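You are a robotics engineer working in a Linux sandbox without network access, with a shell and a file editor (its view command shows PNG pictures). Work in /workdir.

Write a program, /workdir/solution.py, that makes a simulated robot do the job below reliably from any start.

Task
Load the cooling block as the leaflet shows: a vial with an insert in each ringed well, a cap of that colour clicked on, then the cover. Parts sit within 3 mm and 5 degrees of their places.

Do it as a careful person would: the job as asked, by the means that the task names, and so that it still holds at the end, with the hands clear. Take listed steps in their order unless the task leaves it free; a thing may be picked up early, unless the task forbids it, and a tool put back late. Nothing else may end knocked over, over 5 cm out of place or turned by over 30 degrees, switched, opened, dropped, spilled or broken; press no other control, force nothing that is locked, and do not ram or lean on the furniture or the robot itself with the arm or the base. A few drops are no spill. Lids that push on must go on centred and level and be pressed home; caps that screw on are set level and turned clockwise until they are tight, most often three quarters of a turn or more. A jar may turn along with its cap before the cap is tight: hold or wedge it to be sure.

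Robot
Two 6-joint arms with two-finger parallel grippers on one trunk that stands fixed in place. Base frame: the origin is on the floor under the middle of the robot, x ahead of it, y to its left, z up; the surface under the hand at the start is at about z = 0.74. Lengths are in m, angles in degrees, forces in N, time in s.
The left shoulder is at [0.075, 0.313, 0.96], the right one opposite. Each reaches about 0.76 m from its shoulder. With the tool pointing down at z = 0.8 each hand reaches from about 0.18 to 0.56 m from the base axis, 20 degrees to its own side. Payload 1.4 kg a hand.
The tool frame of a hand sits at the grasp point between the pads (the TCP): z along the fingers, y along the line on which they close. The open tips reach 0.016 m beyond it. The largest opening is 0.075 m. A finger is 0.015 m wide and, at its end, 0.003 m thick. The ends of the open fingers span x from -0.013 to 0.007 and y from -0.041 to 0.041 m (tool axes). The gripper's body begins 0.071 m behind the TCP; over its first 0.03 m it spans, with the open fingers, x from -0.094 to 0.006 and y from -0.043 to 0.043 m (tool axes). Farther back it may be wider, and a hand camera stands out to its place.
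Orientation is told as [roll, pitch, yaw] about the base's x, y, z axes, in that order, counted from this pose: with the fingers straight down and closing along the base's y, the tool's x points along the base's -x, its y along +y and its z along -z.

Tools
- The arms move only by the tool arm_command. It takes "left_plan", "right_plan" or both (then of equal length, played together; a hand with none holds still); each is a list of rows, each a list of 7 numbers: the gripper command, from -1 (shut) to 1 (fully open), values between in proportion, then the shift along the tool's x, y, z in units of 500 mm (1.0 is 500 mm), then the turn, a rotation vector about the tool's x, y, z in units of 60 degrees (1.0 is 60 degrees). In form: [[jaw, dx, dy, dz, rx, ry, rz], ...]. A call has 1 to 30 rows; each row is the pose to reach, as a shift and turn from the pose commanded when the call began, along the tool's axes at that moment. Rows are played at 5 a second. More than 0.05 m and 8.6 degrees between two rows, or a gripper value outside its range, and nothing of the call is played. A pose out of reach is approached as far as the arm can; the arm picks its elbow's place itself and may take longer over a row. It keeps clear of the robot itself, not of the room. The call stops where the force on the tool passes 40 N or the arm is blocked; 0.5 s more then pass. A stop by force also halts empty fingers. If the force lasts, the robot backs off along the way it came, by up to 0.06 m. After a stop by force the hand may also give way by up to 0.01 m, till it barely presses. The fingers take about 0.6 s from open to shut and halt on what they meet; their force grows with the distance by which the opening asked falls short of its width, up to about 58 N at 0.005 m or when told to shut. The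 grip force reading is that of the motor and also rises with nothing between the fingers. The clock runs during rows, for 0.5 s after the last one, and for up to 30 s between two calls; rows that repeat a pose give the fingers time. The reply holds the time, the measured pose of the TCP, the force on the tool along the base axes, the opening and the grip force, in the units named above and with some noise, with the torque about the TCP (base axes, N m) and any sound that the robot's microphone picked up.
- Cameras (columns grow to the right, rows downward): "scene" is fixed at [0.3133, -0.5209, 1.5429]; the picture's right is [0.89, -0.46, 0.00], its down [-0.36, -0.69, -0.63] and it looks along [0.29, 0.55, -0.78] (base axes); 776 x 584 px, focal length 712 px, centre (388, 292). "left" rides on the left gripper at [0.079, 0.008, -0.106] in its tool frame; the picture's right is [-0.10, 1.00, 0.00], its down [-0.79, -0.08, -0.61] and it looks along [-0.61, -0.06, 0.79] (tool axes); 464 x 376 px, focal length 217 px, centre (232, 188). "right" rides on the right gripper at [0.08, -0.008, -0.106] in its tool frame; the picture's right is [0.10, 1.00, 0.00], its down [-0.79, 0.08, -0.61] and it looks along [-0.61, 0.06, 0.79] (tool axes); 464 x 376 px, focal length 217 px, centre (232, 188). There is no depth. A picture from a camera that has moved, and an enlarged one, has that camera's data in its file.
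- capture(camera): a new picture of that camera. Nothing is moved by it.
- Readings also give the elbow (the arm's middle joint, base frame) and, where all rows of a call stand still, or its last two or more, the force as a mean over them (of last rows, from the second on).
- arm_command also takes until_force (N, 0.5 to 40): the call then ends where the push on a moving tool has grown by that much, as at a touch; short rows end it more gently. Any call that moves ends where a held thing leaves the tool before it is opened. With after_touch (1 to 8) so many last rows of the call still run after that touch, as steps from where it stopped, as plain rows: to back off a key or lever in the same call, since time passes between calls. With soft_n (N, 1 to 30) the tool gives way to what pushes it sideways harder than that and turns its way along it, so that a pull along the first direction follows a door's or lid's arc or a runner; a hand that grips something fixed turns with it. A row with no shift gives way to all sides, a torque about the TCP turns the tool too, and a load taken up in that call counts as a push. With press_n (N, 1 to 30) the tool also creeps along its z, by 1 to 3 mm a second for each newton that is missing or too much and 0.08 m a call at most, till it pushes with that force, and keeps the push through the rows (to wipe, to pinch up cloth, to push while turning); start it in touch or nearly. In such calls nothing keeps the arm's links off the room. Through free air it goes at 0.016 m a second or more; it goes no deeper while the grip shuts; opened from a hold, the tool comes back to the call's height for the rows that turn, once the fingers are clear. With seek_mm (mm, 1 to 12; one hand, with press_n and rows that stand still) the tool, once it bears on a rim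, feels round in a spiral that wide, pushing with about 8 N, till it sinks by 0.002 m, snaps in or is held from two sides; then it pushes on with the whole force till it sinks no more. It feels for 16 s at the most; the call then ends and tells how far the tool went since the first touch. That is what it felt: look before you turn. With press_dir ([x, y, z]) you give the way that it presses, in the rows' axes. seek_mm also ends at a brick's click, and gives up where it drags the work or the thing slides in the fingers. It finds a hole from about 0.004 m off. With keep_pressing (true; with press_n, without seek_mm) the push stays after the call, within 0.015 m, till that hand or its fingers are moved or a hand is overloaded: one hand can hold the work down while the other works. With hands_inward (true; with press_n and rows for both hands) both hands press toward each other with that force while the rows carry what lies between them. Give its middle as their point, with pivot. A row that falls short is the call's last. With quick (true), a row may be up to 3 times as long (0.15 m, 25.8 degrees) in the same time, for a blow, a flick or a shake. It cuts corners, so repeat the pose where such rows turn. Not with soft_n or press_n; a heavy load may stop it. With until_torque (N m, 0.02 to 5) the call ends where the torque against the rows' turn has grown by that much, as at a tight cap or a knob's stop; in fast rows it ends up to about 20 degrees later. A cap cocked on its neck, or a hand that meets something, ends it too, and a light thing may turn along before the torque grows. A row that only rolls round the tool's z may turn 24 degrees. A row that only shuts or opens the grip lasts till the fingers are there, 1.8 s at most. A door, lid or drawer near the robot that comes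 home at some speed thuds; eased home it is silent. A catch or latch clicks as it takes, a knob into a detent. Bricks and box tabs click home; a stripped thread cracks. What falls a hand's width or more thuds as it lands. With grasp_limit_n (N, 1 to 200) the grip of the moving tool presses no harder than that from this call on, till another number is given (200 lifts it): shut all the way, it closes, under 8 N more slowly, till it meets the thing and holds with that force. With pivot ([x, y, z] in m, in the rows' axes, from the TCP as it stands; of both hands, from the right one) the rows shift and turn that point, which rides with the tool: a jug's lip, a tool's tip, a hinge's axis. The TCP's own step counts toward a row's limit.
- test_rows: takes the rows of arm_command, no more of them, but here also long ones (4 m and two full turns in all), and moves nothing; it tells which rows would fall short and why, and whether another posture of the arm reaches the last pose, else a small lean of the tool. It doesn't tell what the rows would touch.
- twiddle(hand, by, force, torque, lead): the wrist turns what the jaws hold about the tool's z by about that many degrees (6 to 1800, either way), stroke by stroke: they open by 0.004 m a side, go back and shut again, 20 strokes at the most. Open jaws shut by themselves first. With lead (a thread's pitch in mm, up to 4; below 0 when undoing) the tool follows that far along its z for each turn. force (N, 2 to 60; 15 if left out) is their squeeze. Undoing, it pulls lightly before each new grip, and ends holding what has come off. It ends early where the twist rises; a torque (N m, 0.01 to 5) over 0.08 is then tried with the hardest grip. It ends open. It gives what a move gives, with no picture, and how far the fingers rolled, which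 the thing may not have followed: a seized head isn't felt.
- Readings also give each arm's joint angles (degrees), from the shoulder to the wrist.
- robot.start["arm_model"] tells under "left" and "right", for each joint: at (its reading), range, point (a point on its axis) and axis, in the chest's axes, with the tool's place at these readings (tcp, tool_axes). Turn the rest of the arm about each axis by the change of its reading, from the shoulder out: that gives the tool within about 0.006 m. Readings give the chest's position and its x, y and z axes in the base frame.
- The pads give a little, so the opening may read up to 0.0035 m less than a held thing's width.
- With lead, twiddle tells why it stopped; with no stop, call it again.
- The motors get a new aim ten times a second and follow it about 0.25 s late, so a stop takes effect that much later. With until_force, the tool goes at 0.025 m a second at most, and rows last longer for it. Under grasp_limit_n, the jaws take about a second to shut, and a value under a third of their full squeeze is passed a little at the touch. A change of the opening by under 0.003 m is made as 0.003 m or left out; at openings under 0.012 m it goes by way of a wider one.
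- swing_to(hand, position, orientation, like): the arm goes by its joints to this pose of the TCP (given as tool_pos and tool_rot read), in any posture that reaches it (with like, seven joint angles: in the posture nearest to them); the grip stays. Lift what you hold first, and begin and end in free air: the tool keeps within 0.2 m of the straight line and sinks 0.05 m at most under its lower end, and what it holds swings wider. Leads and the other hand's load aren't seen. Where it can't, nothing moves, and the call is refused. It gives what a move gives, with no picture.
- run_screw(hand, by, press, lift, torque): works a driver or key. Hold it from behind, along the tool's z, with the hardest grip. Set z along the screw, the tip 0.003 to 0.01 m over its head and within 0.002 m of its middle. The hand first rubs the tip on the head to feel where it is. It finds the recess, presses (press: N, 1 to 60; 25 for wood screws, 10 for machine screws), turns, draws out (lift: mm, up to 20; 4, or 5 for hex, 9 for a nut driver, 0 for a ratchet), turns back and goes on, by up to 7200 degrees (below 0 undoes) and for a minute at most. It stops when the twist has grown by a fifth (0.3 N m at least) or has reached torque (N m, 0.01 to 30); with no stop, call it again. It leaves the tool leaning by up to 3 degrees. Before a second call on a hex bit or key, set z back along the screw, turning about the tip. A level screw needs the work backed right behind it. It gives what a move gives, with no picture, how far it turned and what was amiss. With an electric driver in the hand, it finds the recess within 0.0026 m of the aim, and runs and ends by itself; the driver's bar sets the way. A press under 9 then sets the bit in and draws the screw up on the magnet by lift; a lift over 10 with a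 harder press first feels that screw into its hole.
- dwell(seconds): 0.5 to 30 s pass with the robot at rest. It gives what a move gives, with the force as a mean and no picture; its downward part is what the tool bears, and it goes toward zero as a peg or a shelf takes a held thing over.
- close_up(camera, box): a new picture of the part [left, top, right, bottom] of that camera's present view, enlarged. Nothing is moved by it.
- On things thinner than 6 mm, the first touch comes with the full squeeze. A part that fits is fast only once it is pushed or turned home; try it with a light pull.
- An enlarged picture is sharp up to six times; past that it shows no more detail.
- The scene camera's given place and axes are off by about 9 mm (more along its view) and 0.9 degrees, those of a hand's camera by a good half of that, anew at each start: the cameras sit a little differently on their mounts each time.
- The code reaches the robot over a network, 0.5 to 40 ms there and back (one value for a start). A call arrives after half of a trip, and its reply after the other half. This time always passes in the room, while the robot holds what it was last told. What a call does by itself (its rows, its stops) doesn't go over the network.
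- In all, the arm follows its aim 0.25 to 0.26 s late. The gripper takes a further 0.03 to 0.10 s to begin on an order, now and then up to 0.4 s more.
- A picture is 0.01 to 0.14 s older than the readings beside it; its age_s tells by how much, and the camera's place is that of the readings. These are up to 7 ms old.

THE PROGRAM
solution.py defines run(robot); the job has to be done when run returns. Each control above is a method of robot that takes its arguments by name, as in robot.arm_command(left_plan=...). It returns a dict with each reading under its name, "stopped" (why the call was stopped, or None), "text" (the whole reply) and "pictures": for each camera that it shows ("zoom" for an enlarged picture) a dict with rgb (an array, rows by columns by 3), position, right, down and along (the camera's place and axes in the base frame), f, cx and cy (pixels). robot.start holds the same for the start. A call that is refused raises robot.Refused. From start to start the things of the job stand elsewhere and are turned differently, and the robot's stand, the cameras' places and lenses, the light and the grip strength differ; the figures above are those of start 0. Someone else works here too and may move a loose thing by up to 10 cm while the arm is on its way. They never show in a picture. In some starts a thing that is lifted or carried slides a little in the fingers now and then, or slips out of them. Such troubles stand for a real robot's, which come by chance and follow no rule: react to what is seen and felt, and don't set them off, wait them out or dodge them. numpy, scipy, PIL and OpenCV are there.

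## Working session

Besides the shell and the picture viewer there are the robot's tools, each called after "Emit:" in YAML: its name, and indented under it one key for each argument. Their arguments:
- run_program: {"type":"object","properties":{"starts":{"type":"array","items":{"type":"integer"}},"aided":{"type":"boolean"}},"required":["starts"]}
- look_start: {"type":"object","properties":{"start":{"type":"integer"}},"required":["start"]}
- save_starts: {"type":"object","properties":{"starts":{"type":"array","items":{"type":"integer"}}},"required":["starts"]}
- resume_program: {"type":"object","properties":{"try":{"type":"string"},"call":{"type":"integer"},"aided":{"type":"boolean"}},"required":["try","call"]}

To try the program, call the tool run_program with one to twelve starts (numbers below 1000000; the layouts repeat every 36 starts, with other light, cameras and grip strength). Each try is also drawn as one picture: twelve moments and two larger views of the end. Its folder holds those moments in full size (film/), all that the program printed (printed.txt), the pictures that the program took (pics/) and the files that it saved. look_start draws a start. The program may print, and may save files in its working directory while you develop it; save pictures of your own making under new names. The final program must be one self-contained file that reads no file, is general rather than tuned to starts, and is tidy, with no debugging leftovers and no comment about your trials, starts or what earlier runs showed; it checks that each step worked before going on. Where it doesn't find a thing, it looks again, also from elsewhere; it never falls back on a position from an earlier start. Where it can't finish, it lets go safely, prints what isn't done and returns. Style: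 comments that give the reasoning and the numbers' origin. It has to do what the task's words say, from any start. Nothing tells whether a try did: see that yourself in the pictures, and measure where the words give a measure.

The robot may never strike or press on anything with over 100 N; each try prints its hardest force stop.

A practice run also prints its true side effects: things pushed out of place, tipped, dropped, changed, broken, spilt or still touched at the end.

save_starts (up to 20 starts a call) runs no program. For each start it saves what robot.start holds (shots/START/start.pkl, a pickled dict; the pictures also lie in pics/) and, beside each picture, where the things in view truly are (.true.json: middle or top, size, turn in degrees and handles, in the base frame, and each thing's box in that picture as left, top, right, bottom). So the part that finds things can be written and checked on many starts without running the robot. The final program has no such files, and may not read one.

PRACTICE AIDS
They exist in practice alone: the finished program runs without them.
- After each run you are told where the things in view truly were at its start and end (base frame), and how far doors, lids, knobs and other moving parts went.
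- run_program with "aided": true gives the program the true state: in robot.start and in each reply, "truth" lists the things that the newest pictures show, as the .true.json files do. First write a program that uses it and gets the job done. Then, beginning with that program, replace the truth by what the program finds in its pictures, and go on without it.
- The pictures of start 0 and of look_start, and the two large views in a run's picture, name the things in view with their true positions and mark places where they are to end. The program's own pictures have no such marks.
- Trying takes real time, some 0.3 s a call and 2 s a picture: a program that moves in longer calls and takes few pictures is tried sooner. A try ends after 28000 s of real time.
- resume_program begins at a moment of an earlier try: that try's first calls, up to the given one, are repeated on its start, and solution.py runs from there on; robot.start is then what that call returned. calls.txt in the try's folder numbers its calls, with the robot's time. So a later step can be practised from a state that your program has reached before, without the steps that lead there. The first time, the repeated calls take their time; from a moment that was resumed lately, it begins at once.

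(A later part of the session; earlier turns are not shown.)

```bash
cd /workdir && cat src/g_parts.py src/h_bench.py src/h_cover.py
```

```text
# ---------------------------------------------------------------- the small parts

def display(light):
    return 255 * np.maximum(light, 0) ** (1 / 2.2)


def has_colour(rgb, colour, darkest=110):
    """Where a picture has a part's colour."""
    if colour == "grey":
        high, low = rgb.max(-1).astype(float), rgb.min(-1).astype(float)
        return (high - low < 0.14 * high) & (high > darkest)
    if colour == "amber":  # glass mirrors the blue board towards its edges, which turns it a pale rose
        return coloured(rgb, "amber", 0.18) | (coloured(rgb, "rose", 0.1) & ~coloured(rgb, "rose", 0.45))
    return coloured(rgb, colour, {"red": 0.35, "yellow": 0.2, "green": 0.34}[colour])


def part_mask(view, kind, near):
    """The patches of a picture that have a kind's colour and aren't far too large for it."""
    scale = view.pixels_per_metre(near)
    mask = has_colour(view.rgb, kind.colour).astype(np.uint8)
    if kind.colour == "grey":  # mat and table may be grey too, but an insert stands out from them
        brush = np.ones((int(16 * MM * scale) | 1,) * 2, np.uint8)
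        paler = cv2.morphologyEx(view.rgb.min(2), cv2.MORPH_TOPHAT, brush) > 20
        mask &= paler | (cv2.morphologyEx(mask, cv2.MORPH_TOPHAT, brush) > 0)
    mask = cv2.morphologyEx(mask, cv2.MORPH_CLOSE, np.ones((3, 3)))
    _, labels, stats, _ = cv2.connectedComponentsWithStats(mask)
    area = stats[:, cv2.CC_STAT_AREA] / scale ** 2 / (2 * kind.radius * max(kind.length, 2 * kind.radius))
    return mask * ((area > 0.04) & (area < 5))[labels]


def axis_frame(axis, foot):
    return pose(turn(turn_between(UP, axis) if axis[2] > -0.999 else [np.pi, 0, 0]), foot)


class Kind:
    """A kind of part: a solid of revolution, given by its radius at each height. Sizes are given in mm.

    grip_height is where on its axis the pads take it, force how hard, depth how far the hand
    takes its foot past the rim of its place, eye_radius that of the septum or bore in its top.
    """

    def __init__(self, name, colour, profile, grip_height=0.0, force=0.0, depth=0.0, eye_radius=0.0):
        self.name, self.colour, self.force = name, colour, force
        self.heights, self.radii = np.array(profile).T * MM
        self.length, self.radius = self.heights[-1], self.radii.max()
        self.grip_height, self.depth, self.eye_radius = grip_height * MM, depth * MM, eye_radius * MM
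        self.topples_at = np.arctan2(self.radii[0], self.length / 2)

    def radius_at(self, h):
        return np.interp(h, self.heights, self.radii, left=0, right=0)

    def surface(self, spacing, inset=0.0):
        """Rings of points on its side, in its own frame."""
        h = np.linspace(inset, self.length - inset, int(self.length / spacing) + 2)
        return ((self.radius_at(h) - inset)[:, None, None] * circle(8) + h[:, None, None] * UP).reshape(-1, 3)


# Each is taken high enough for the fingertips to stay above what it goes into. A well is 18 mm
# deep; a cap needs about 15 N to snap on, so its grip must hold more than that by friction.
VIAL = Kind("vial", "amber", [(0, 6.8), (0.7, 7.35), (33, 7.35), (35.5, 6.7), (38, 5.4), (39.5, 5.4), (41, 6.15),
                              (43.5, 6.15), (45, 5.5)], grip_height=28, force=20, depth=17)
INSERT = Kind("insert", "grey", [(0, 2.4), (4, 3.95), (41, 3.95)], grip_height=36, force=20, depth=28, eye_radius=2.9)
CAPS = {colour: Kind(colour + " cap", colour, [(0, 7.8), (8, 7.8), (9, 7.0)], grip_height=6, force=40, depth=7.5,
                     eye_radius=3.1) for colour in CAP_COLOURS}
STOCK = {VIAL: 3, INSERT: 3, **{cap: 1 for cap in CAPS.values()}}


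class Part:
    """One part; its frame has the origin in the middle of its foot and z along its axis."""

    def __init__(self, kind, T, bench):
        self.kind, self.T, self.bench = kind, T, bench

    @property
    def axis(self):
        return self.T[:3, 2]

    @property
    def upright(self):
        return self.axis[2] > np.cos(20 * DEG)

    def at(self, height):
        return self.T[:3, 3] + height * self.axis

    @property
    def middle(self):
        return self.at(self.kind.length / 2)

    @property
    def top(self):
        return self.at(self.kind.length)

    def hull(self):
        return self.kind.surface(20 * MM)

    def rim_heights(self):
        """The heights of the lowest and the highest point of its foot."""
        hull = self.hull()
        z = apply(self.T, hull[hull[:, 2] < MM])[:, 2]
        return z.min(), z.max()

    def squared(self, foot):
        """The nearest pose in which it stands fit for its place, with its foot here."""
        return pose(turn(turn_between(self.axis, UP)) @ self.T[:3, :3], foot)

    def looks(self, light):
        return has_colour(display(light), self.kind.colour, 50).astype(float)

    def outline(self, T, view):
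        kind = self.kind
        eye = apply(inverse(T), view.eye)
        # the two lines where the rays graze its side
        h = np.arange(0.6 * MM, kind.length - 0.3 * MM, 0.8 * MM)
        r = kind.radius_at(h)
        slope = (kind.radius_at(h + 0.1 * MM) - r) / (0.1 * MM)
        cosine = (r + slope * (eye[2] - h)) / max(norm(eye[:2]), 1e-6)
        grazed = np.abs(cosine) < 1
        h, r, slope = (np.tile(v[grazed], 2)[:, None] for v in (h, r, slope))
        angle = bearing(eye) + np.outer([-1, 1], np.arccos(cosine[grazed])).ravel()
        spokes = np.c_[np.cos(angle), np.sin(angle), 0 * angle]
        rows = [np.c_[r * spokes + h * UP, UP + slope * spokes, spokes - slope * UP]]
        # the arcs of its rims where one face is seen and the next is not
        spokes = circle(int(kind.radius / (0.14 * MM)))
        corners = np.c_[np.r_[0, kind.radii, 0], np.r_[0, kind.heights, kind.length]]
        faces = unit(np.diff(corners, axis=0))[:, ::-1] * [1, -1]
        for (radius, height), below, above in zip(corners[1:], faces, faces[1:]):
            rim = radius * spokes + height * UP
            below, above = (n[0] * spokes + n[1] * UP for n in (below, above))
            turns = ((eye - rim) * below).sum(1) * ((eye - rim) * above).sum(1) < 0
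            rows.append(np.c_[rim, np.cross(UP, spokes), unit(below + above)][turns])
        rows = np.concatenate(rows)
        # of these, only what doesn't lie before or behind the part itself
        beside = rows[:, :3] + 0.1 * MM * rows[:, 6:]
        rays = beside[:, None] + np.linspace(-1, 1, 61)[:, None] * kind.length * unit(eye - beside)[:, None]
        rows = rows[~(np.linalg.norm(rays[..., :2], axis=2) < kind.radius_at(rays[..., 2])).any(1)]
        if kind.eye_radius and unit(eye - kind.length * UP)[2] > 0.25:
            rows = np.r_[rows, np.c_[kind.eye_radius * spokes + kind.length * UP, np.cross(UP, spokes), -spokes][::2]]
        rows = rows[~self.bench.covered(apply(T, rows[:, :3]), view.eye)]
        return apply(T, rows[:, :3]), rows[:, 3:6] @ T[:3, :3].T, rows[:, 6:] @ T[:3, :3].T

    def fit(self, views, loose=1.0, height=0.5 * MM):
        """Fits the part to these views as it rests on something whose height is known so well."""
        shifts = np.array([2 * MM * loose, 2 * MM * loose, height])
        if abs(self.axis[2]) > 0.7:
            freedom = motions(np.eye(3), shifts, [0.7 * DEG, 0.7 * DEG, 0])
        else:
            freedom = motions(turn(UP * bearing(self.axis)), shifts, [0, 2 * DEG * loose, 7 * DEG])
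        return fit_outline(self, self.T, views, freedom, self.middle, 4.5 * MM * loose)

    def fit_held(self, views, tool):
        """Fits the part as the pads hold it; with more freedom if it seems to have slid along them."""
        best = Fit(self.T, [0], [999])
        for slide in (1, 3, 1):
            shifts, turns = np.array([1.5 * slide, 0.6, 1.5 * slide]) * MM, np.array([1, 2 * slide ** 1.5, 1]) * DEG
            fit = fit_outline(self, best.T, views, motions(tool[:3, :3], shifts, turns), self.at(self.kind.grip_height),
                              4 * MM * slide)
            if fit.evidence > best.evidence + 4:
                best = fit
            if slide == 1 and best.share > 0.85:
                break
        return best

    def reversed(self):
        return Part(self.kind, axis_frame(-self.axis, self.top), self.bench)

    def prism(self):
        """The room it takes, as seen from above."""
        r, along = self.kind.radius, flat(self.axis) * self.kind.length / 2
        top = max(self.at(0)[2], self.top[2]) + r * norm(flat(self.axis))
        if abs(self.axis[2]) > 0.7:
            return Prism(self.middle, bearing(along), [norm(along), 0], top, r)
        return Prism(self.middle, bearing(along), [norm(along), r], top)

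# ---------------------------------------------------------------- the bench

class Prism:
    """A rectangle with rounded corners that stands on the table and has a level top."""

    def __init__(self, middle, yaw, half, top, radius=0.0):
        self.frame = pose(turn(UP * yaw), flat(middle))
        self.half, self.top, self.radius = np.array(half), top, radius

    def beside(self, points):
        """Level distance from its side; below zero inside."""
        d = np.abs((points[..., :2] - self.frame[:2, 3]) @ self.frame[:2, :2]) - self.half
        return np.linalg.norm(np.maximum(d, 0), axis=-1) + np.minimum(d.max(-1), 0) - self.radius

    def gap(self, points):
        return np.maximum(self.beside(points), points[..., 2] - self.top)


BOARD_TOP_Z = TABLE_Z + 8 * MM
LEAFLET_LEAN = 24 * DEG  # it stands behind the block and the board, and leans back at least so far
HOLE_FLOOR_Z = BOARD_TOP_Z  # in the board's rails and in the block's wells alike


class Board:
    """The blue board; its frame lies on the plate's top, with x along the rails."""

    # Middle (y), half sizes, foot and top of the plate, the vials' rail and the inserts' rail.
    BOXES = np.array([[0, 67.4, 65.4, -8, 0], [36, 59.7, 13, 0, 14], [-8, 56.4, 9.5, 0, 16]]) * MM
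    HOLES = {VIAL: np.array([[x, 36, 0] for x in (-45, 0, 45)]) * MM,
             INSERT: np.array([[x, -8, 0] for x in (-45, 0, 45)]) * MM}

    def __init__(self, T):
        self.T = T

    def prisms(self, T=None):
        T = self.T if T is None else T
        return [Prism(apply(T, np.array([0, y, 0])), bearing(T[:3, 0]), [a, b], T[2, 3] + top)
                for y, a, b, _, top in self.BOXES]

    @staticmethod
    def looks(light):
        return coloured(display(light), "blue", 0.22).astype(float)

    def outline(self, T, view):
        eye, edges = apply(inverse(T), view.eye), []
        for y, a, b, foot, top in self.BOXES:
            corners = np.array([[a, y - b, 0], [a, y + b, 0], [-a, y + b, 0], [-a, y - b, 0]])
            for start, end in zip(corners, np.roll(corners, -1, axis=0)):
                out = unit(np.cross(end - start, UP))
                faces_eye = unit(eye - start) @ out
                if faces_eye > 0:
                    edges.append((start + foot * UP, end + foot * UP, out - UP))
                if faces_eye > 0.15 or (faces_eye <= 0 and foot < 0):  # a rail's far edge hardly shows
                    edges.append((start + top * UP, end + top * UP, out + UP))
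        points, tangents, outward = straight_edges(T, edges, 3 * MM)
        seen = ~covered_by(self.prisms(T)[1:], points + 0.3 * MM * outward, view.eye)
        return points[seen], tangents[seen], outward[seen]


def covered_by(prisms, points, eye):
    """Which points lie under or behind one of these prisms, seen from the eye."""
    hidden = np.zeros(points.shape[:-1], bool)
    for prism in prisms:
        rise = np.maximum(prism.top - points[..., 2:], 0) / np.maximum(eye[2] - points[..., 2:], 1e-3)
        for share in (0.5, 1.0):
            hidden |= (rise[..., 0] > 0) & (prism.beside(points + share * rise * (eye - points)) < 0)
    return hidden


def find_board(views, middle, half):
    """The blue board near middle, from its outline in these views; or None."""
    step = 1.0 * MM
    image, places = views[0].from_above(np.r_[middle[:2], BOARD_TOP_Z], half, step)
    blue = cv2.morphologyEx(coloured(image, "blue", 0.25).astype(np.uint8), cv2.MORPH_OPEN, np.ones((5, 5)))
    best, best_score = None, 0.35
    for contour in cv2.findContours(blue, cv2.RETR_EXTERNAL, cv2.CHAIN_APPROX_SIMPLE)[0]:
        (u, v), sides, angle = cv2.minAreaRect(contour)
        if min(sides) * step < 0.122 or max(sides) * step > 0.152:
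            continue
        for quarter in range(4):
            T = pose(turn(UP * (angle + 90 * quarter) * DEG), places[0, 0] + np.array([u, v, 0]) * step)
            freedom = motions(np.eye(3), [3 * MM, 3 * MM, 0], [0, 0, 2 * DEG])
            T = fit_outline(Board(T), T, views, freedom, T[:3, 3], 7 * MM).T
            score = np.mean([seen_from(Board(T), view)[1] for view in views])
            if score > best_score:
                best, best_score = Board(T), score
    return best


def seen_from(board, view):
    """The camera's pose that lays the board's outline on the picture, and how well it lies."""
    freedom = motions(np.eye(3), [1.2 * MM, 1.2 * MM, 0.8 * MM], [0.25 * DEG] * 3)
    fit = fit_outline(board, board.T, [view], freedom, view.eye + 0.13 * view.camera[:3, 2], 3 * MM)
    return board.T @ inverse(fit.T) @ view.camera, fit.share


class Bench:
    """What is known of the things on the table."""

    def __init__(self):
        self.block = None
        self.rings = {}  # for each colour, the number of the well that it rings
        self.board = None
        self.parts = []
        self.wall_x = np.inf

    def block_prisms(self):
        middle, yaw = self.block[:3, 3], bearing(self.block[:3, 0])
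        return [Prism(middle, yaw, [71 * MM, 50 * MM], TABLE_Z + 8 * MM), Prism(middle, yaw, [64 * MM, 43 * MM], BLOCK_TOP_Z)]

    def fixtures(self):
        return self.block_prisms() + (self.board.prisms() if self.board else [])

    def slide_board(self, T):
        """The board has slid to T, and what is on it with it."""
        for part in self.parts:
            if self.board.prisms()[0].beside(part.middle) < 0:
                part.T = T @ inverse(self.board.T) @ part.T
        self.board.T = T

    def clearance(self, points, without=()):
        """The least gap between each set of points and all that stands on the table.

        A brush with the top of something heavy does no harm, so that gap counts more.
        """
        wall = (self.wall_x - points[..., 0]) * np.cos(LEAFLET_LEAN) + (points[..., 2] - TABLE_Z) * np.sin(LEAFLET_LEAN)
        gap = np.minimum(3 * (points[..., 2] - TABLE_Z), wall)
        for prism in self.fixtures():
            gap = np.minimum(gap, np.maximum(prism.beside(points), 3 * (points[..., 2] - prism.top)))
        for part in self.parts:
            if part not in without:
                gap = np.minimum(gap, part.prism().gap(points))
        return gap.min(-1)

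    def covered(self, points, eye):
        return covered_by(self.fixtures(), points, eye)

    def ground(self, points, radius=0.0):
        """The height of what a thing with a foot of this radius would rest on at these places."""
        z = np.full(points.shape[:-1], TABLE_Z)
        for prism in self.fixtures():
            z = np.where(prism.beside(points) < radius, np.maximum(z, prism.top), z)
        return z

    def holes(self, kind):
        """The feet of the holes that take this kind of part."""
        feet = [apply(self.block, WELLS)] if kind in (VIAL, INSERT) else []
        if self.board and kind in Board.HOLES:
            feet.append(apply(self.board.T, Board.HOLES[kind]))
        return flat(np.concatenate(feet + [np.zeros((0, 3))])) + HOLE_FLOOR_Z * UP

    def postures(self, kind, places):
        """The ways a part can rest with its middle over these places: its axis, and its feet."""
        holes = self.holes(kind)[:, None] + np.r_[[0 * UP], 1.5 * MM * circle(6)]
        yield UP, np.r_[holes.reshape(-1, 3), flat(places) + self.ground(places, kind.radius / 2)[:, None] * UP]
        for axis in circle(24)[:12]:
            ends = places[:, None] + np.array([[-0.3], [0], [0.3]]) * kind.length * axis
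            z = self.ground(ends).max(1) + kind.radius
            yield axis, flat(places) + z[:, None] * UP - kind.length / 2 * axis

    def search(self, kind, views, middle, half, count):
        """Up to count parts of a kind near middle, by how their bodies cover that colour in all views."""
        masks = [np.dstack([part_mask(view, kind, middle), 1 - view.hidden]).astype(np.float32) for view in views]
        for mask, view in zip(masks, views):
            for ring in apply(self.block, WELLS[list(self.rings.values()), None] + 12 * MM * circle(12)):
                mask[..., 0] *= kind is VIAL or 1 - view.shadow(ring)  # a ring would pass for a cap
            for part in self.parts:
                mask[..., 0] *= part.kind is not kind or 1 - view.shadow(apply(part.T, kind.surface(8 * MM, -1.5 * MM)))
        g = np.arange(-half, half, 2 * MM)
        grid = flat(middle) + np.stack(np.meshgrid(g, g, [0.0]), -1)[:, :, 0]
        near = np.zeros(grid.shape[:2], bool)
        for height in {kind.radius, kind.length / 2}:
            points = grid + (self.ground(grid)[..., None] + height) * UP
            near |= sum(sample(cv2.dilate(mask, np.ones((5, 5))), view.project(points))[..., 0] > 0.5
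                        for mask, view in zip(masks, views)) >= min(len(views), 2)
        if kind is INSERT:  # the block's own grey would pass for one
            near &= self.block_prisms()[0].beside(grid) > 4 * MM
        blinds = self.fixtures()[1:]

        def cover(points, blinds):
            """The shares of these points that are seen, and seen in colour."""
            seen = hits = 0
            for mask, view in zip(masks, views):
                hit, valid = np.moveaxis(sample(mask, view.project(points)), -1, 0)
                valid = valid * ~covered_by(blinds, points, view.eye)
                seen, hits = seen + valid.mean(1) / len(views), hits + (hit * valid).mean(1) / len(views)
            return seen, hits

        body = kind.surface(8 * MM, 0.8 * MM)
        halo = np.c_[body[:, :2] * 2.0, kind.length / 2 + (body[:, 2] - kind.length / 2) * 1.5]
        guesses = []
        for axis, feet in self.postures(kind, grid[near][:6000]):
            R = axis_frame(axis, 0 * UP)[:3, :3]
            if len(feet):
                seen, hits = cover(feet[:, None] + body[::3] @ R.T, blinds if axis is UP else [])
                share = hits / (seen + 0.03)
                guesses += [pose(R, feet[k]) for k in np.argsort(-share)[:250] if share[k] > 0.35]
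        found, guesses = [], np.array(guesses)
        for _ in range(count + 3):
            if not len(guesses) or len(found) == count:
                break
            (seen, hits), (around, spill) = (cover(shape @ guesses[:, :3, :3].swapaxes(1, 2) + guesses[:, None, :3, 3], blinds)
                                             for shape in (body, halo))
            score = hits / (seen + 0.05) - 0.7 * spill / (around + 0.05)
            if score.max() < 0.45:
                break
            # The outline decides between standing and lying there, and which end is which.
            middles = guesses[:, :3, 3] + kind.length / 2 * guesses[:, :3, 2]
            rivals = (np.linalg.norm(middles - middles[score.argmax()], axis=1) < 12 * MM) & (score > score.max() - 0.35)
            standing = guesses[:, 2, 2] > 0.5
            parts = [Part(kind, guesses[group][score[group].argmax()], self)
                     for group in (rivals & standing, rivals & ~standing) if group.any()]
            parts += [part.reversed() for part in parts if not part.upright or kind in CAPS.values()]
            best = max((part.fit(views) for part in parts), key=lambda fit: fit.evidence)
            if best.share > 0.45:
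                found.append(Part(kind, best.T, self))
            guesses, score = guesses[~rivals], score[~rivals]
            for mask, view in zip(masks, views):
                mask[..., 0] *= 1 - view.shadow(apply(best.T, kind.surface(8 * MM, -1.0 * MM)))
            guesses = guesses[score > 0.2]
        return found

# ---------------------------------------------------------------- the cover

KNOB = Kind("knob", None, [(0, 8.8), (18, 8.8)])
COVER = Kind("cover", None, [(0, 8.8), (71, 8.8)], grip_height=62.5, force=30, depth=18)  # the hand meets only the knob


class Cover(Part):
    """The clear cover, with x along its length."""

    HALF, HEIGHT, WALL = np.array([68, 47]) * MM, 53 * MM, 3 * MM
    looks = None

    def __init__(self, T, bench):
        super().__init__(COVER, T, bench)

    def corners(self, inset=0.0):
        return np.c_[(self.HALF - inset) * [[1, -1], [1, 1], [-1, 1], [-1, -1]], np.zeros(4)]

    def hull(self):
        return np.r_[self.corners(), self.corners() + self.HEIGHT * UP]

    def squared(self, foot):
        yaw = bearing(self.T[:3, 0])
        return pose(turn(UP * (yaw + wrap(bearing(self.bench.block[:3, 0]) - yaw, np.pi))), foot)

    def knob(self, T=None):
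        knob = Part(KNOB, (self.T if T is None else T) @ pose(np.eye(3), self.HEIGHT * UP), self.bench)
        knob.looks = None
        return knob

    def outline(self, T, view):
        """The walls' outer and inner edges both show; with the outer ones alone it could be fitted a wall off."""
        eye, edges = apply(inverse(T), view.eye), []
        for inset in (0, self.WALL):
            top, corners = (self.HEIGHT - inset) * UP, self.corners(inset)
            for start, end in zip(corners, np.roll(corners, -1, axis=0)):
                out = unit(np.cross(end - start, UP))
                edges.append((start + top, end + top, out + UP))
                if not inset:
                    edges.append((start, start + top, start))
                if inset or (eye - start) @ out > 0:
                    edges.append((start, end, out - UP))
        knob = self.knob(T)
        return tuple(np.r_[a, b[::2]] for a, b in zip(straight_edges(T, edges, 3 * MM), knob.outline(knob.T, view)))

    def prism(self):
        return Prism(self.T[:3, 3], bearing(self.T[:3, 0]), self.HALF + 3 * MM, apply(self.T, self.hull())[:, 2].max())

    def fit_from(self, T, views, spread):
        """One fit from T. It is turned about its knob, whose place is known best."""
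        freedom = motions(np.eye(3), spread[:3], spread[3:])
        return fit_outline(self, T, views, freedom, self.knob(T).middle, 2 * spread[0] + 0.1 * spread[3:].max())

    def fit(self, views, loose=1.0, height=1.5 * MM):
        """The best of several fits from round about, since its many parallel edges mislead a single one."""
        spread = np.r_[1.5 * MM * loose, 1.5 * MM * loose, height, [1.2 * DEG * loose] * 3]
        best = self.fit_from(self.T, views, spread)
        for k, x in enumerate(np.random.default_rng(0).normal(size=(12, 6))):
            start = nudged(self.T, x * spread, self.knob().middle) if k < 8 else nudged(best.T, 0.4 * x * spread)
            best = max(best, self.fit_from(start, views, 0.7 * spread), key=lambda fit: fit.evidence)
        return best

    def fit_held(self, views, tool):
        fit = self.fit(views, 0.8)
        return fit if fit.share > 0.6 else max(fit, self.fit(views, 2.5, 4 * MM), key=lambda fit: fit.evidence)


def find_cover(views, middle, half, bench):
    """The cover near middle; or None. Its knob is what all views show as black at the same height."""
    step, dark = 1.0 * MM, []
    for view in views:
        image, places = view.from_above(np.r_[middle[:2], TABLE_Z + 69 * MM], half, step)
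        grey = cv2.GaussianBlur(image.max(2), (0, 0), 2)
        around = cv2.morphologyEx(grey, cv2.MORPH_CLOSE, cv2.getStructuringElement(cv2.MORPH_ELLIPSE, (27, 27)))
        spot = cv2.GaussianBlur(1 - (grey + 10.0) / (around + 10.0), (0, 0), 3)
        dark.append(np.where(view.shows(view.project(places)), spot, np.nan))
    seen = (~np.isnan(dark)).sum(0)
    dark = np.where(seen >= min(len(views), 2), np.fmin.reduce(dark), 0)
    dark[bench.block_prisms()[0].beside(places) < 30 * MM] = 0
    peaks = np.argwhere((dark == ndimage.maximum_filter(dark, 25)) & (dark > 0.2))
    for v, u in sorted(peaks, key=lambda at: -dark[tuple(at)])[:3]:
        knob = Cover(pose(np.eye(3), places[v, u] - 62 * MM * UP), bench).knob()
        for view in views:  # one at a time, as the cameras' places disagree by some millimetres
            freedom = motions(np.eye(3), [2.5 * MM, 2.5 * MM, 0], [2 * DEG, 2 * DEG, 0])
            foot = fit_outline(knob, knob.T, [view], freedom, knob.middle, 6 * MM).T[:3, 3] - Cover.HEIGHT * UP
            cover, spread = Cover(np.eye(4), bench), np.r_[[1.5 * MM] * 3, 2.5 * DEG, 2.5 * DEG, 4 * DEG]
            cover.T = max((cover.fit_from(pose(turn(UP * yaw * DEG), foot), [view], spread) for yaw in range(0, 180, 12)),
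                          key=lambda fit: fit.evidence).T
            fit = cover.fit([view], 1.5)
            if fit.share > 0.68 and fit.agree.sum() > 200:
                return Cover(fit.T, bench)
    return None
```

```bash
cd /workdir && cat src/i_grasps.py src/j_lookout.py
```

```text
# ---------------------------------------------------------------- choosing grasps

# Spots between the pads (x, z in mm) to lay on a part's axis, and what speaks against each.
# The last two lie near the tip's corners, for thin parts that lie on the table.
PAD_SPOTS = {(1, 13): 0.0, (3.5, 13): 1.0, (0, 10): 1.5, (-4, 14): 1.0, (3, 14): 1.5}
# At about 28 degrees of lean the fingers are narrowest about a standing part, the camera sees
# its foot and the arm reaches the far wells. Beyond the limits the hand's body meets the table.
BEST_LEAN, LEAST_LEAN, MOST_LEAN = 28 * DEG, -47 * DEG, 56 * DEG


def lean_of(tool):
    return np.arctan2(tool[:3, 2] @ np.cross(tool[:3, 1], UP), -tool[2, 2])


def azimuth_of(tool):
    return bearing(tool[:3, 1]) - np.pi / 2


def holding(grip, axis, foot, azimuth):
    """The tool's pose, turned towards azimuth, that gives a held part this axis and foot."""
    R = basis(axis, heading(azimuth + np.pi / 2)) @ basis(grip[:3, 2], np.array([0.0, 1.0, 0.0])).T
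    return pose(R, foot - R @ grip[:3, 3])


def by_its_ends(grip):
    return abs(grip[1, 2]) > 0.7


class Grasp:
    """A way to take a part: the hand's azimuth and lean, the jaws' spare opening, and the spot on the pads.

    A part that lies at the limit of the reach may be met at a skew; the closing jaws turn it square.
    """

    def __init__(self, part, azimuth, lean, spare, spot, skew, cost):
        self.part, self.axes, self.skew, self.cost = part, leaning(azimuth, lean), skew, cost
        self.pad = np.array([spot[0], 0, spot[1]]) * MM
        self.ends = abs(self.axes[:, 1] @ part.axis) > 0.7
        kind = part.kind
        self.width, self.height = (kind.length, kind.length / 2) if self.ends else (2 * kind.radius, kind.grip_height)
        self.opening = self.width + spare + 22 * MM * np.tan(abs(skew))

    @property
    def tool(self):
        """The tool's pose, for the part as it is now known to be."""
        axis, side = self.part.axis, self.axes[:, 1]
        along = (side @ axis) * axis
        R = turn(UP * self.skew) @ turn(turn_between(side, unit(along if self.ends else side - along))) @ self.axes
        return pose(R, self.part.at(self.height) - R @ self.pad)

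    def grip_at(self, tool):
        """The part's pose in the tool's axes once the jaws have closed there, and have centred it."""
        grip = inverse(tool) @ nudged(self.part.T, np.r_[0 * UP, self.skew * UP], self.part.at(self.height))
        grip[1, 3] -= apply(grip, self.height * UP)[1]
        return grip

    @property
    def grip(self):
        return self.grip_at(self.tool)

    def gap(self):
        return self.part.bench.clearance(apply(self.tool, hand_points(self.opening)), without=[self.part])


def grasps_for(arm, part):
    """The grasps on a part that keep clear of everything else."""
    natural = bearing(part.middle - arm.shoulder)
    if abs(part.axis[2]) > 0.7:
        ways, spots = [(swing * DEG, 0.0) for swing in range(-100, 101, 10)], list(PAD_SPOTS)[:2]
        leans = (20, 24, 28, 32, 36, 40) if part.axis[2] > 0 else (-42, -35, 35, 45)
    else:  # across it, or by its ends where it lies too close along something
        swings, spots = wrap(bearing(part.axis) - natural + np.arange(4) * np.pi / 2), list(PAD_SPOTS)
        ways = [(swing, 0.0) for swing in swings] + [(swing, -np.sign(swing) * 18 * DEG) for swing in swings[::2]]
        leans = (-42, -35, -20, 0, 20, 28, 35, 40, 45)
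    grasps = [Grasp(part, natural + swing, lean * DEG, spare * MM, spot, skew,
                    (abs(swing) / 60 + abs(lean * DEG - BEST_LEAN) / 12 + abs(skew) / 6) / DEG + (10 - spare) / 3 + PAD_SPOTS[spot])
              for swing, skew in ways if abs(swing + skew) < 108 * DEG for lean in leans for spot in spots for spare in (10, 6)]
    hands = {opening: hand_points(opening) for opening in {grasp.opening for grasp in grasps}}
    gaps = part.bench.clearance(np.array([apply(grasp.tool, hands[grasp.opening]) for grasp in grasps]), without=[part])
    for grasp, gap in zip(grasps, gaps):
        grasp.cost -= min(gap, 4.5 * MM) / MM  # a few times the arm's scatter is room enough
    return [grasp for grasp, gap in zip(grasps, gaps) if gap > 0]


def depth_for(part, tool, grip):
    """How far a held part can go in before the fingertips meet the rim."""
    if part.kind not in (VIAL, INSERT):
        return part.kind.depth
    tips = apply(tool, hand_points(2 * part.kind.radius))[:, 2].min()
    return min(part.kind.depth, tips - (tool @ grip)[2, 3] - 1.5 * MM)


def way_in(arm, part, grip, mouth, host, strained):
    """A pose of the tool that holds the part at its place's mouth, and can take it in from there; or None.

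    The hand keeps near the arm's own direction, which leaves room for the other hand to watch.
    Unless it may be strained, the elbow stays well bent: stretched, the arm scatters twice as much.
    """
    natural = bearing(mouth - arm.shoulder)
    if part.kind is COVER:
        tools = [part.squared(mouth) @ pose(turn(UP * half), 0 * UP) @ inverse(grip) for half in (0, np.pi)]
        tools = [T for T in tools if abs(wrap(azimuth_of(T) - natural - 10 * DEG)) < (55 if strained else 30) * DEG]
    else:
        swings = [] if by_its_ends(grip) else (5, -5, 15, -15, -30, -45, -60)
        tools = [holding(grip, UP, mouth, natural + swing * DEG) for swing in swings]
    hand = hand_points(2 * part.kind.radius + 8 * MM)
    for T in tools:
        if not 12 * DEG < lean_of(T) < MOST_LEAN:
            return None
        depth = depth_for(part, T, grip)
        gap = part.bench.clearance(apply(T, hand) - depth * UP, without=[part, host])
        if depth > 0.4 * part.kind.depth and gap > 2 * MM and arm.reaches(T, (15 if strained else 34) * DEG):
            return T
    return None


def ways_down(arm, part, grip, lean, spot):
    """Ranked poses of the tool that set a held part down at a spot.

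    The best stand it up; it may be let go at a slant from which it rights itself. The next lay it
    across the arm's direction, where it can be taken from either end. The last keeps the hand's lean.
    """
    kind, natural = part.kind, bearing(spot - arm.shoulder)
    ways = [(2, pose(leaning(natural, lean), spot))]
    if kind is COVER:
        ways += [(0, part.squared(spot) @ pose(turn(UP * half), 0 * UP) @ inverse(grip)) for half in (0, np.pi)]
    elif not by_its_ends(grip):
        swings = [natural + swing * DEG for swing in (0, -30, 30, -60, 60, -85, 85)]
        goals = [(0, azimuth, np.pi / 2 + share * kind.topples_at) for share in (0, 0.2, -0.2, 0.4, -0.4)
                 for azimuth in swings if kind.topples_at > 10 * DEG]
        goals += [(1, azimuth, end + slant * DEG) for slant in (0, 10, -10) for azimuth in swings[-2:] for end in (0, np.pi)]
        ways += [(rank, holding(grip, np.cos(rise) * heading(azimuth) + np.sin(rise) * UP, spot, azimuth))
                 for rank, azimuth, rise in goals]
    for rank, T in ways:
        if LEAST_LEAN < lean_of(T) < MOST_LEAN:
            body = apply(T @ grip, part.hull())
            yield rank, shifted(T, spot - flat(body.mean(0)) - body[:, 2].min() * UP)


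def way_down(arm, part, grip, lean, spots, worst=2):
    """The best of these ways, up to this rank, that is in reach and keeps clear of other things; or None."""
    hand = hand_points((part.kind.length if by_its_ends(grip) else 2 * part.kind.radius) + 10 * MM)
    for rank, T in sorted((way for spot in spots for way in ways_down(arm, part, grip, lean, spot)), key=lambda way: way[0]):
        points = np.r_[apply(T, hand), apply(T @ grip, part.hull())]
        tips_clear = points[:, 2].min() > TABLE_Z - (2 if rank < 2 else 20) * MM  # it falls by what they lack
        points[:, 2] = np.maximum(points[:, 2], TABLE_Z + 5 * MM)
        if rank <= worst and tips_clear and part.bench.clearance(points, without=[part]) > 10 * MM and arm.reaches(T):
            return T
    return None

# ---------------------------------------------------------------- finding things

class Lookout:
    """The two hands as cameras, and what they have found."""

    def __init__(self, robot):
        self.robot = robot
        self.left, self.right = Arm(robot, "left"), Arm(robot, "right")
        self.bench = Bench()
        self.loaded = {}  # for each colour, the parts that are in its well, from the bottom up
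        self.watcher = None  # the arm that is parked to watch the block

    def log(self, *a):
        pass

    def other(self, arm):
        return self.right if arm is self.left else self.left

    def beside_block(self, x, y):
        return flat(self.bench.block[:3, 3]) + [x, y, TABLE_Z]

    # -- placing the cameras

    def visit(self, arm, point, swing, lean):
        """Swings the TCP to a point, turned by swing from the arm's own direction and leaning as the reach needs."""
        for more in (0, 5, 10, 15, 20):
            T = pose(leaning(bearing(point - arm.shoulder) + swing * DEG, (lean + more) * DEG), point)
            if arm.joints_for(T) is not None:
                self.make_room(arm, T)
                try:
                    self.leave_for(arm, T)
                    return True
                except self.robot.Refused:
                    break
        return False

    def leave_for(self, arm, T):
        if arm is self.watcher:
            self.watcher = None
        arm.rise()
        arm.swing(T)

    def park(self, arm):
        """High up before its own shoulder, out of the way."""
        self.leave_for(arm, pose(leaning(0, 0), [0.36, 1.1 * arm.shoulder[1], 0.98]))

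    def make_room(self, arm, T):
        """Parks the other hand if this one would come near it at T."""
        hand = hand_points(FULL_OPENING)[::6]
        if np.linalg.norm(apply(T, hand)[:, None] - apply(self.other(arm).tool, hand), axis=2).min() < 70 * MM:
            self.park(self.other(arm))

    def watch(self, arm):
        """Parks a hand low beside the block, where it sees the wells from another side than the working hand."""
        if self.watcher is not arm:
            side = np.sign(arm.shoulder[1])
            T = pose(leaning(-side * 35 * DEG, 33 * DEG), self.beside_block(-0.153, side * 0.116) + 0.106 * UP)
            self.make_room(arm, T)
            self.leave_for(arm, T)
            self.sight(arm)
            self.watcher = arm

    def views_of(self, arm, middle, half):
        """Pictures of a place from three sides."""
        ahead = heading(bearing(middle - arm.shoulder))
        views = []
        for side in (0, -1, 1):
            point = middle + 0.17 * UP - 0.02 * ahead + side * 0.06 * np.cross(UP, ahead)
            if self.visit(arm, point, -25 * side, 3) or self.visit(arm, point - 0.06 * ahead, -20 * side, 10):
                views.append(self.look(arm, middle, half))
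        return views

    def look(self, arm, point, half):
        """A close-up in which what either hand covers is marked as hidden."""
        view = arm.look(point, half)
        self.other(arm).hide_hand(view, self.other(arm).tool)
        return view

    # -- the block and the arms' errors

    def spot_block(self, arm, about):
        """Looks down from high up till the block's wells and its three rings show.

        Gives its pose and rings, and the view with the camera's pose as that block shows it.
        """
        side = np.sign(arm.shoulder[1])
        for x, y in ((-0.07, 0.12), (-0.09, 0.0), (-0.05, 0.22), (-0.15, 0.05)):
            point = np.array([about[0] + x, about[1] + side * y, 0.95])
            for across in (-0.12, 0.0, -0.24) if self.visit(arm, point, 5 * side, 5) else ():
                middle = np.array([point[0] + 0.08, point[1] + side * across, BLOCK_TOP_Z])
                view = self.look(arm, middle, 0.16)
                found = find_block(view, middle, 0.16)
                if found:
                    block, spots, wells = found
                    arm.trust(view, camera_from_spots(view, spots, wells, block))
                    view = self.look(arm, block[:3, 3], 0.09)
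                    camera = register(view, block, slack=6 * MM)
                    if camera is not None:
                        view.camera = camera
                        rings = ring_colours(view, block)
                        if len(set(rings.values())) == 3:
                            return block, rings, view
                    arm.bias = np.eye(4)
        raise Trouble("the block with its three rings wasn't found")

    def sight(self, arm):
        """One sighting of the block for the arm's error model; tells whether there was one."""
        block, rings = self.bench.block, self.bench.rings
        for half in (0.09, 0.13) if arm.sightings else (0.13, 0.1, 0.17):
            view = self.look(arm, block[:3, 3], half)
            found = find_block(view, block[:3, 3], 0.16) if len(arm.sightings) < 4 else None
            if found:  # the model may still miss by more than a well's pitch
                view.camera = camera_from_spots(view, found[1], found[2] * np.sign(found[0][:3, 0] @ block[:3, 0]), block)
            view.camera = self.registered(view, 6 * MM)
            if view.camera is not None:
                arm.learn(view.q, view.camera)
                return True
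        self.log("no sighting", arm.side)
        return False

    def registered(self, view, slack):
        """The true pose of a view's camera as the block shows it; None if the block doesn't show where it should."""
        bench, first, hidden = self.bench, view.camera, view.hidden
        for part in bench.parts + [arm.held for arm in (self.left, self.right) if arm.held]:
            if part.kind is not COVER:
                view.hide(apply(part.T, part.hull()), 1.0 * MM)
        view.camera = camera = register(view, bench.block, bench.rings.values(), slack)
        agree = camera is not None and rings_agree(view, bench.block, bench.rings)
        view.camera, view.hidden = first, hidden
        return camera if agree else None

    def find_fingers(self, arm):
        """Finds where the fingertips truly are before the camera; tells whether they showed."""
        view = arm.look(apply(arm.tool, np.array([0, 0, 8 * MM])), 0.052)
        view.camera, view.hidden[:] = arm.mount, 0
        freedom = motions(np.eye(3), [5 * MM] * 3, [0, 0, 0.4 * DEG])
        fit = fit_outline(Fingers(arm.width), np.eye(4), [view], freedom, np.zeros(3), 11 * MM)
        self.log("fingers", arm.side, fit.share, difference(fit.T, np.eye(4)) * 1000)
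        if fit.share > 0.7:
            arm.seat = inverse(fit.T) @ arm.mount
        return fit.share > 0.7

    def calibrate(self, arm, stances):
        """Shows the arm the block from several stances, coming lower as its errors become known."""
        fingers = False
        for offset, swing, lean in stances:
            point = self.bench.block[:3, 3] + offset
            point[2] = max(point[2], 0.93 - 0.04 * len(arm.sightings))
            if self.visit(arm, point, swing, lean):
                self.sight(arm)
                fingers = fingers or (lean > 20 and self.find_fingers(arm))  # leaning, they show against the leaflet
        if len(arm.sightings) < 3 or not fingers:
            raise Trouble(f"the {arm.side} hand's true place couldn't be measured")

    def get_bearings(self):
        """Finds the block, and measures both arms against it."""
        bench = self.bench
        for arm in (self.right, self.left):
            arm.sightings, arm.errors = [], 0 * arm.errors
        self.park(self.right)
        bench.block, bench.rings, view = self.spot_block(self.left, (0.51, 0.0))  # the middle of what both arms reach
        self.left.learn(view.q, view.camera)
        self.calibrate(self.left, [((-0.05, 0.06, 0.12), 0, 20), ((-0.03, 0, 0.08), -15, 32), ((-0.03, 0.03, 0.08), 25, 28),
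                                   ((-0.18, 0.12, 0.08), 0, 20), ((0, 0.22, 0.08), -45, 25), ((-0.05, 0.2, 0.16), -25, 5)])
        bench.block = self.left.rebase() @ bench.block
        bench.wall_x = bench.block[0, 3] + 0.095
        self.log("block", bench.block[:3, 3] * 1000, bearing(bench.block[:3, 0]) / DEG, len(self.left.sightings))
        self.calibrate(self.right, [((-0.1, -0.1, 0.18), 0, 10), ((-0.08, -0.07, 0.13), 0, 25), ((-0.05, -0.17, 0.14), 25, 10),
                                    ((-0.03, 0, 0.1), -15, 34), ((-0.08, -0.05, 0.1), 20, 30)])

    def follow_block(self, arm):
        """Makes sure of the block's place; if it has been moved, what stands in it has gone with it."""
        bench = self.bench
        self.watch(arm)
        if self.registered(self.look(arm, bench.block[:3, 3], 0.09), 3 * MM) is not None:
            return
        block, rings, view = self.spot_block(arm, bench.block[:3, 3])
        block = arm.camera_at(view.q)[0] @ inverse(view.camera) @ block
        turned = 0 if rings == bench.rings else np.pi  # its frame may have come out the other way round
        block = pose(turn(UP * (bearing(block[:3, 0]) + turned)), flat(block[:3, 3]) + BLOCK_TOP_Z * UP)
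        self.log("block moved", difference(block, bench.block) * 1000)
        for part in sum(self.loaded.values(), []):
            part.T = block @ inverse(bench.block) @ part.T
        bench.block, arm.bias = block, np.eye(4)

    def look_both(self, arm, point, half):
        """Close-ups of a point over the block from both hands, each placed by the wells that it shows."""
        views, placed = [], 0
        for camera_arm in (arm, self.other(arm)):
            view = self.look(camera_arm, point, half)
            camera = self.registered(view, 3 * MM)
            if camera is None:
                camera = self.registered(view, 7 * MM)
            if camera is not None:
                camera_arm.trust(view, camera)
                placed += 1
            else:
                self.log("no registration", camera_arm.side)
            views.append(view)
        if not placed:
            raise Trouble("the block isn't where it was")
        return views

    # -- the loose things

    def loose(self, kind):
        return [part for part in self.bench.parts if part.kind is kind and part not in sum(self.loaded.values(), [])]

    def anchor(self, arm, view):
        """Finds the board in a view, and tells whether it showed.

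        A level shift counts as the board's own, since it slides easily; a change of height or tilt is the arm's error.
        """
        bench = self.bench
        if not bench.board:
            return False
        freedom = motions(np.eye(3), [2.5 * MM, 2.5 * MM, 0.8 * MM], [0.25 * DEG, 0.25 * DEG, 1.2 * DEG])
        fit = fit_outline(bench.board, bench.board.T, [view], freedom, bench.board.T[:3, 3], 7 * MM)
        self.log("board", fit.share, fit.visible, difference(fit.T, bench.board.T) * 1000)
        if fit.share < 0.5 or fit.agree.sum() < 40:
            return False
        level = pose(turn(UP * bearing(fit.T[:3, 0])), flat(fit.T[:3, 3]) + BOARD_TOP_Z * UP)
        arm.trust(view, level @ inverse(fit.T) @ view.camera)
        bench.slide_board(level)
        return True

    def survey(self, middle):
        """Looks at the table round middle, and notes anew the board and the small parts that are there."""
        bench, half = self.bench, 0.15
        views = self.views_of(self.left, middle, half + 0.02)
        if not views:
            return
        board = find_board(views, middle, half + 0.01)
        bench.board = board or bench.board
        for view in views:
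            camera, share = seen_from(board, view) if board else (None, 0)
            camera = camera if share > 0.5 else self.registered(view, 5 * MM)
            view.camera = view.camera if camera is None else camera
        for kind, count in STOCK.items():
            for part in self.loose(kind):
                if np.abs(part.middle - middle)[:2].max() < half - 0.02:
                    bench.parts.remove(part)
            missing = count - sum(part.kind is kind for part in bench.parts)
            bench.parts += bench.search(kind, views, middle, half, missing) if missing > 0 else []
        self.log("survey", middle, bool(board), [(p.kind.name, round(p.axis[2], 1), p.middle.round(3).tolist())
                                                 for kind in STOCK for p in self.loose(kind)])

    def survey_for_cover(self, middle):
        views = self.views_of(self.right, middle + 0.04 * UP, 0.19)
        cover = find_cover(views, middle, 0.17, self.bench) if views else None
        self.bench.parts += [cover] if cover else []
        self.log("cover", middle, cover and (cover.T[:3, 3] * 1000, bearing(cover.T[:3, 0]) / DEG, np.arccos(cover.axis[2]) / DEG))

    def find(self, kind, last_seen=None):
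        """The loose parts of a kind. While one is missing, the table is searched from the likeliest place outwards."""
        side = -1 if kind is COVER else 1  # the small parts are laid out to the block's left, the cover to its right
        places = [self.beside_block(x, side * y) for x, y in
                  ((0, 0.2), (0, 0.02), (-0.18, 0.12), (-0.04, 0.17), (-0.05, 0.34), (-0.18, -0.1), (-0.18, 0.34), (0, -0.15))]
        for middle in ([] if last_seen is None else [flat(last_seen) + TABLE_Z * UP]) + places:
            if sum(part.kind is kind for part in self.bench.parts) >= STOCK.get(kind, 1):
                break
            (self.survey_for_cover if kind is COVER else self.survey)(middle)
        if not self.loose(kind):
            raise Trouble(f"no {kind.name} was found")
        return self.loose(kind)
```

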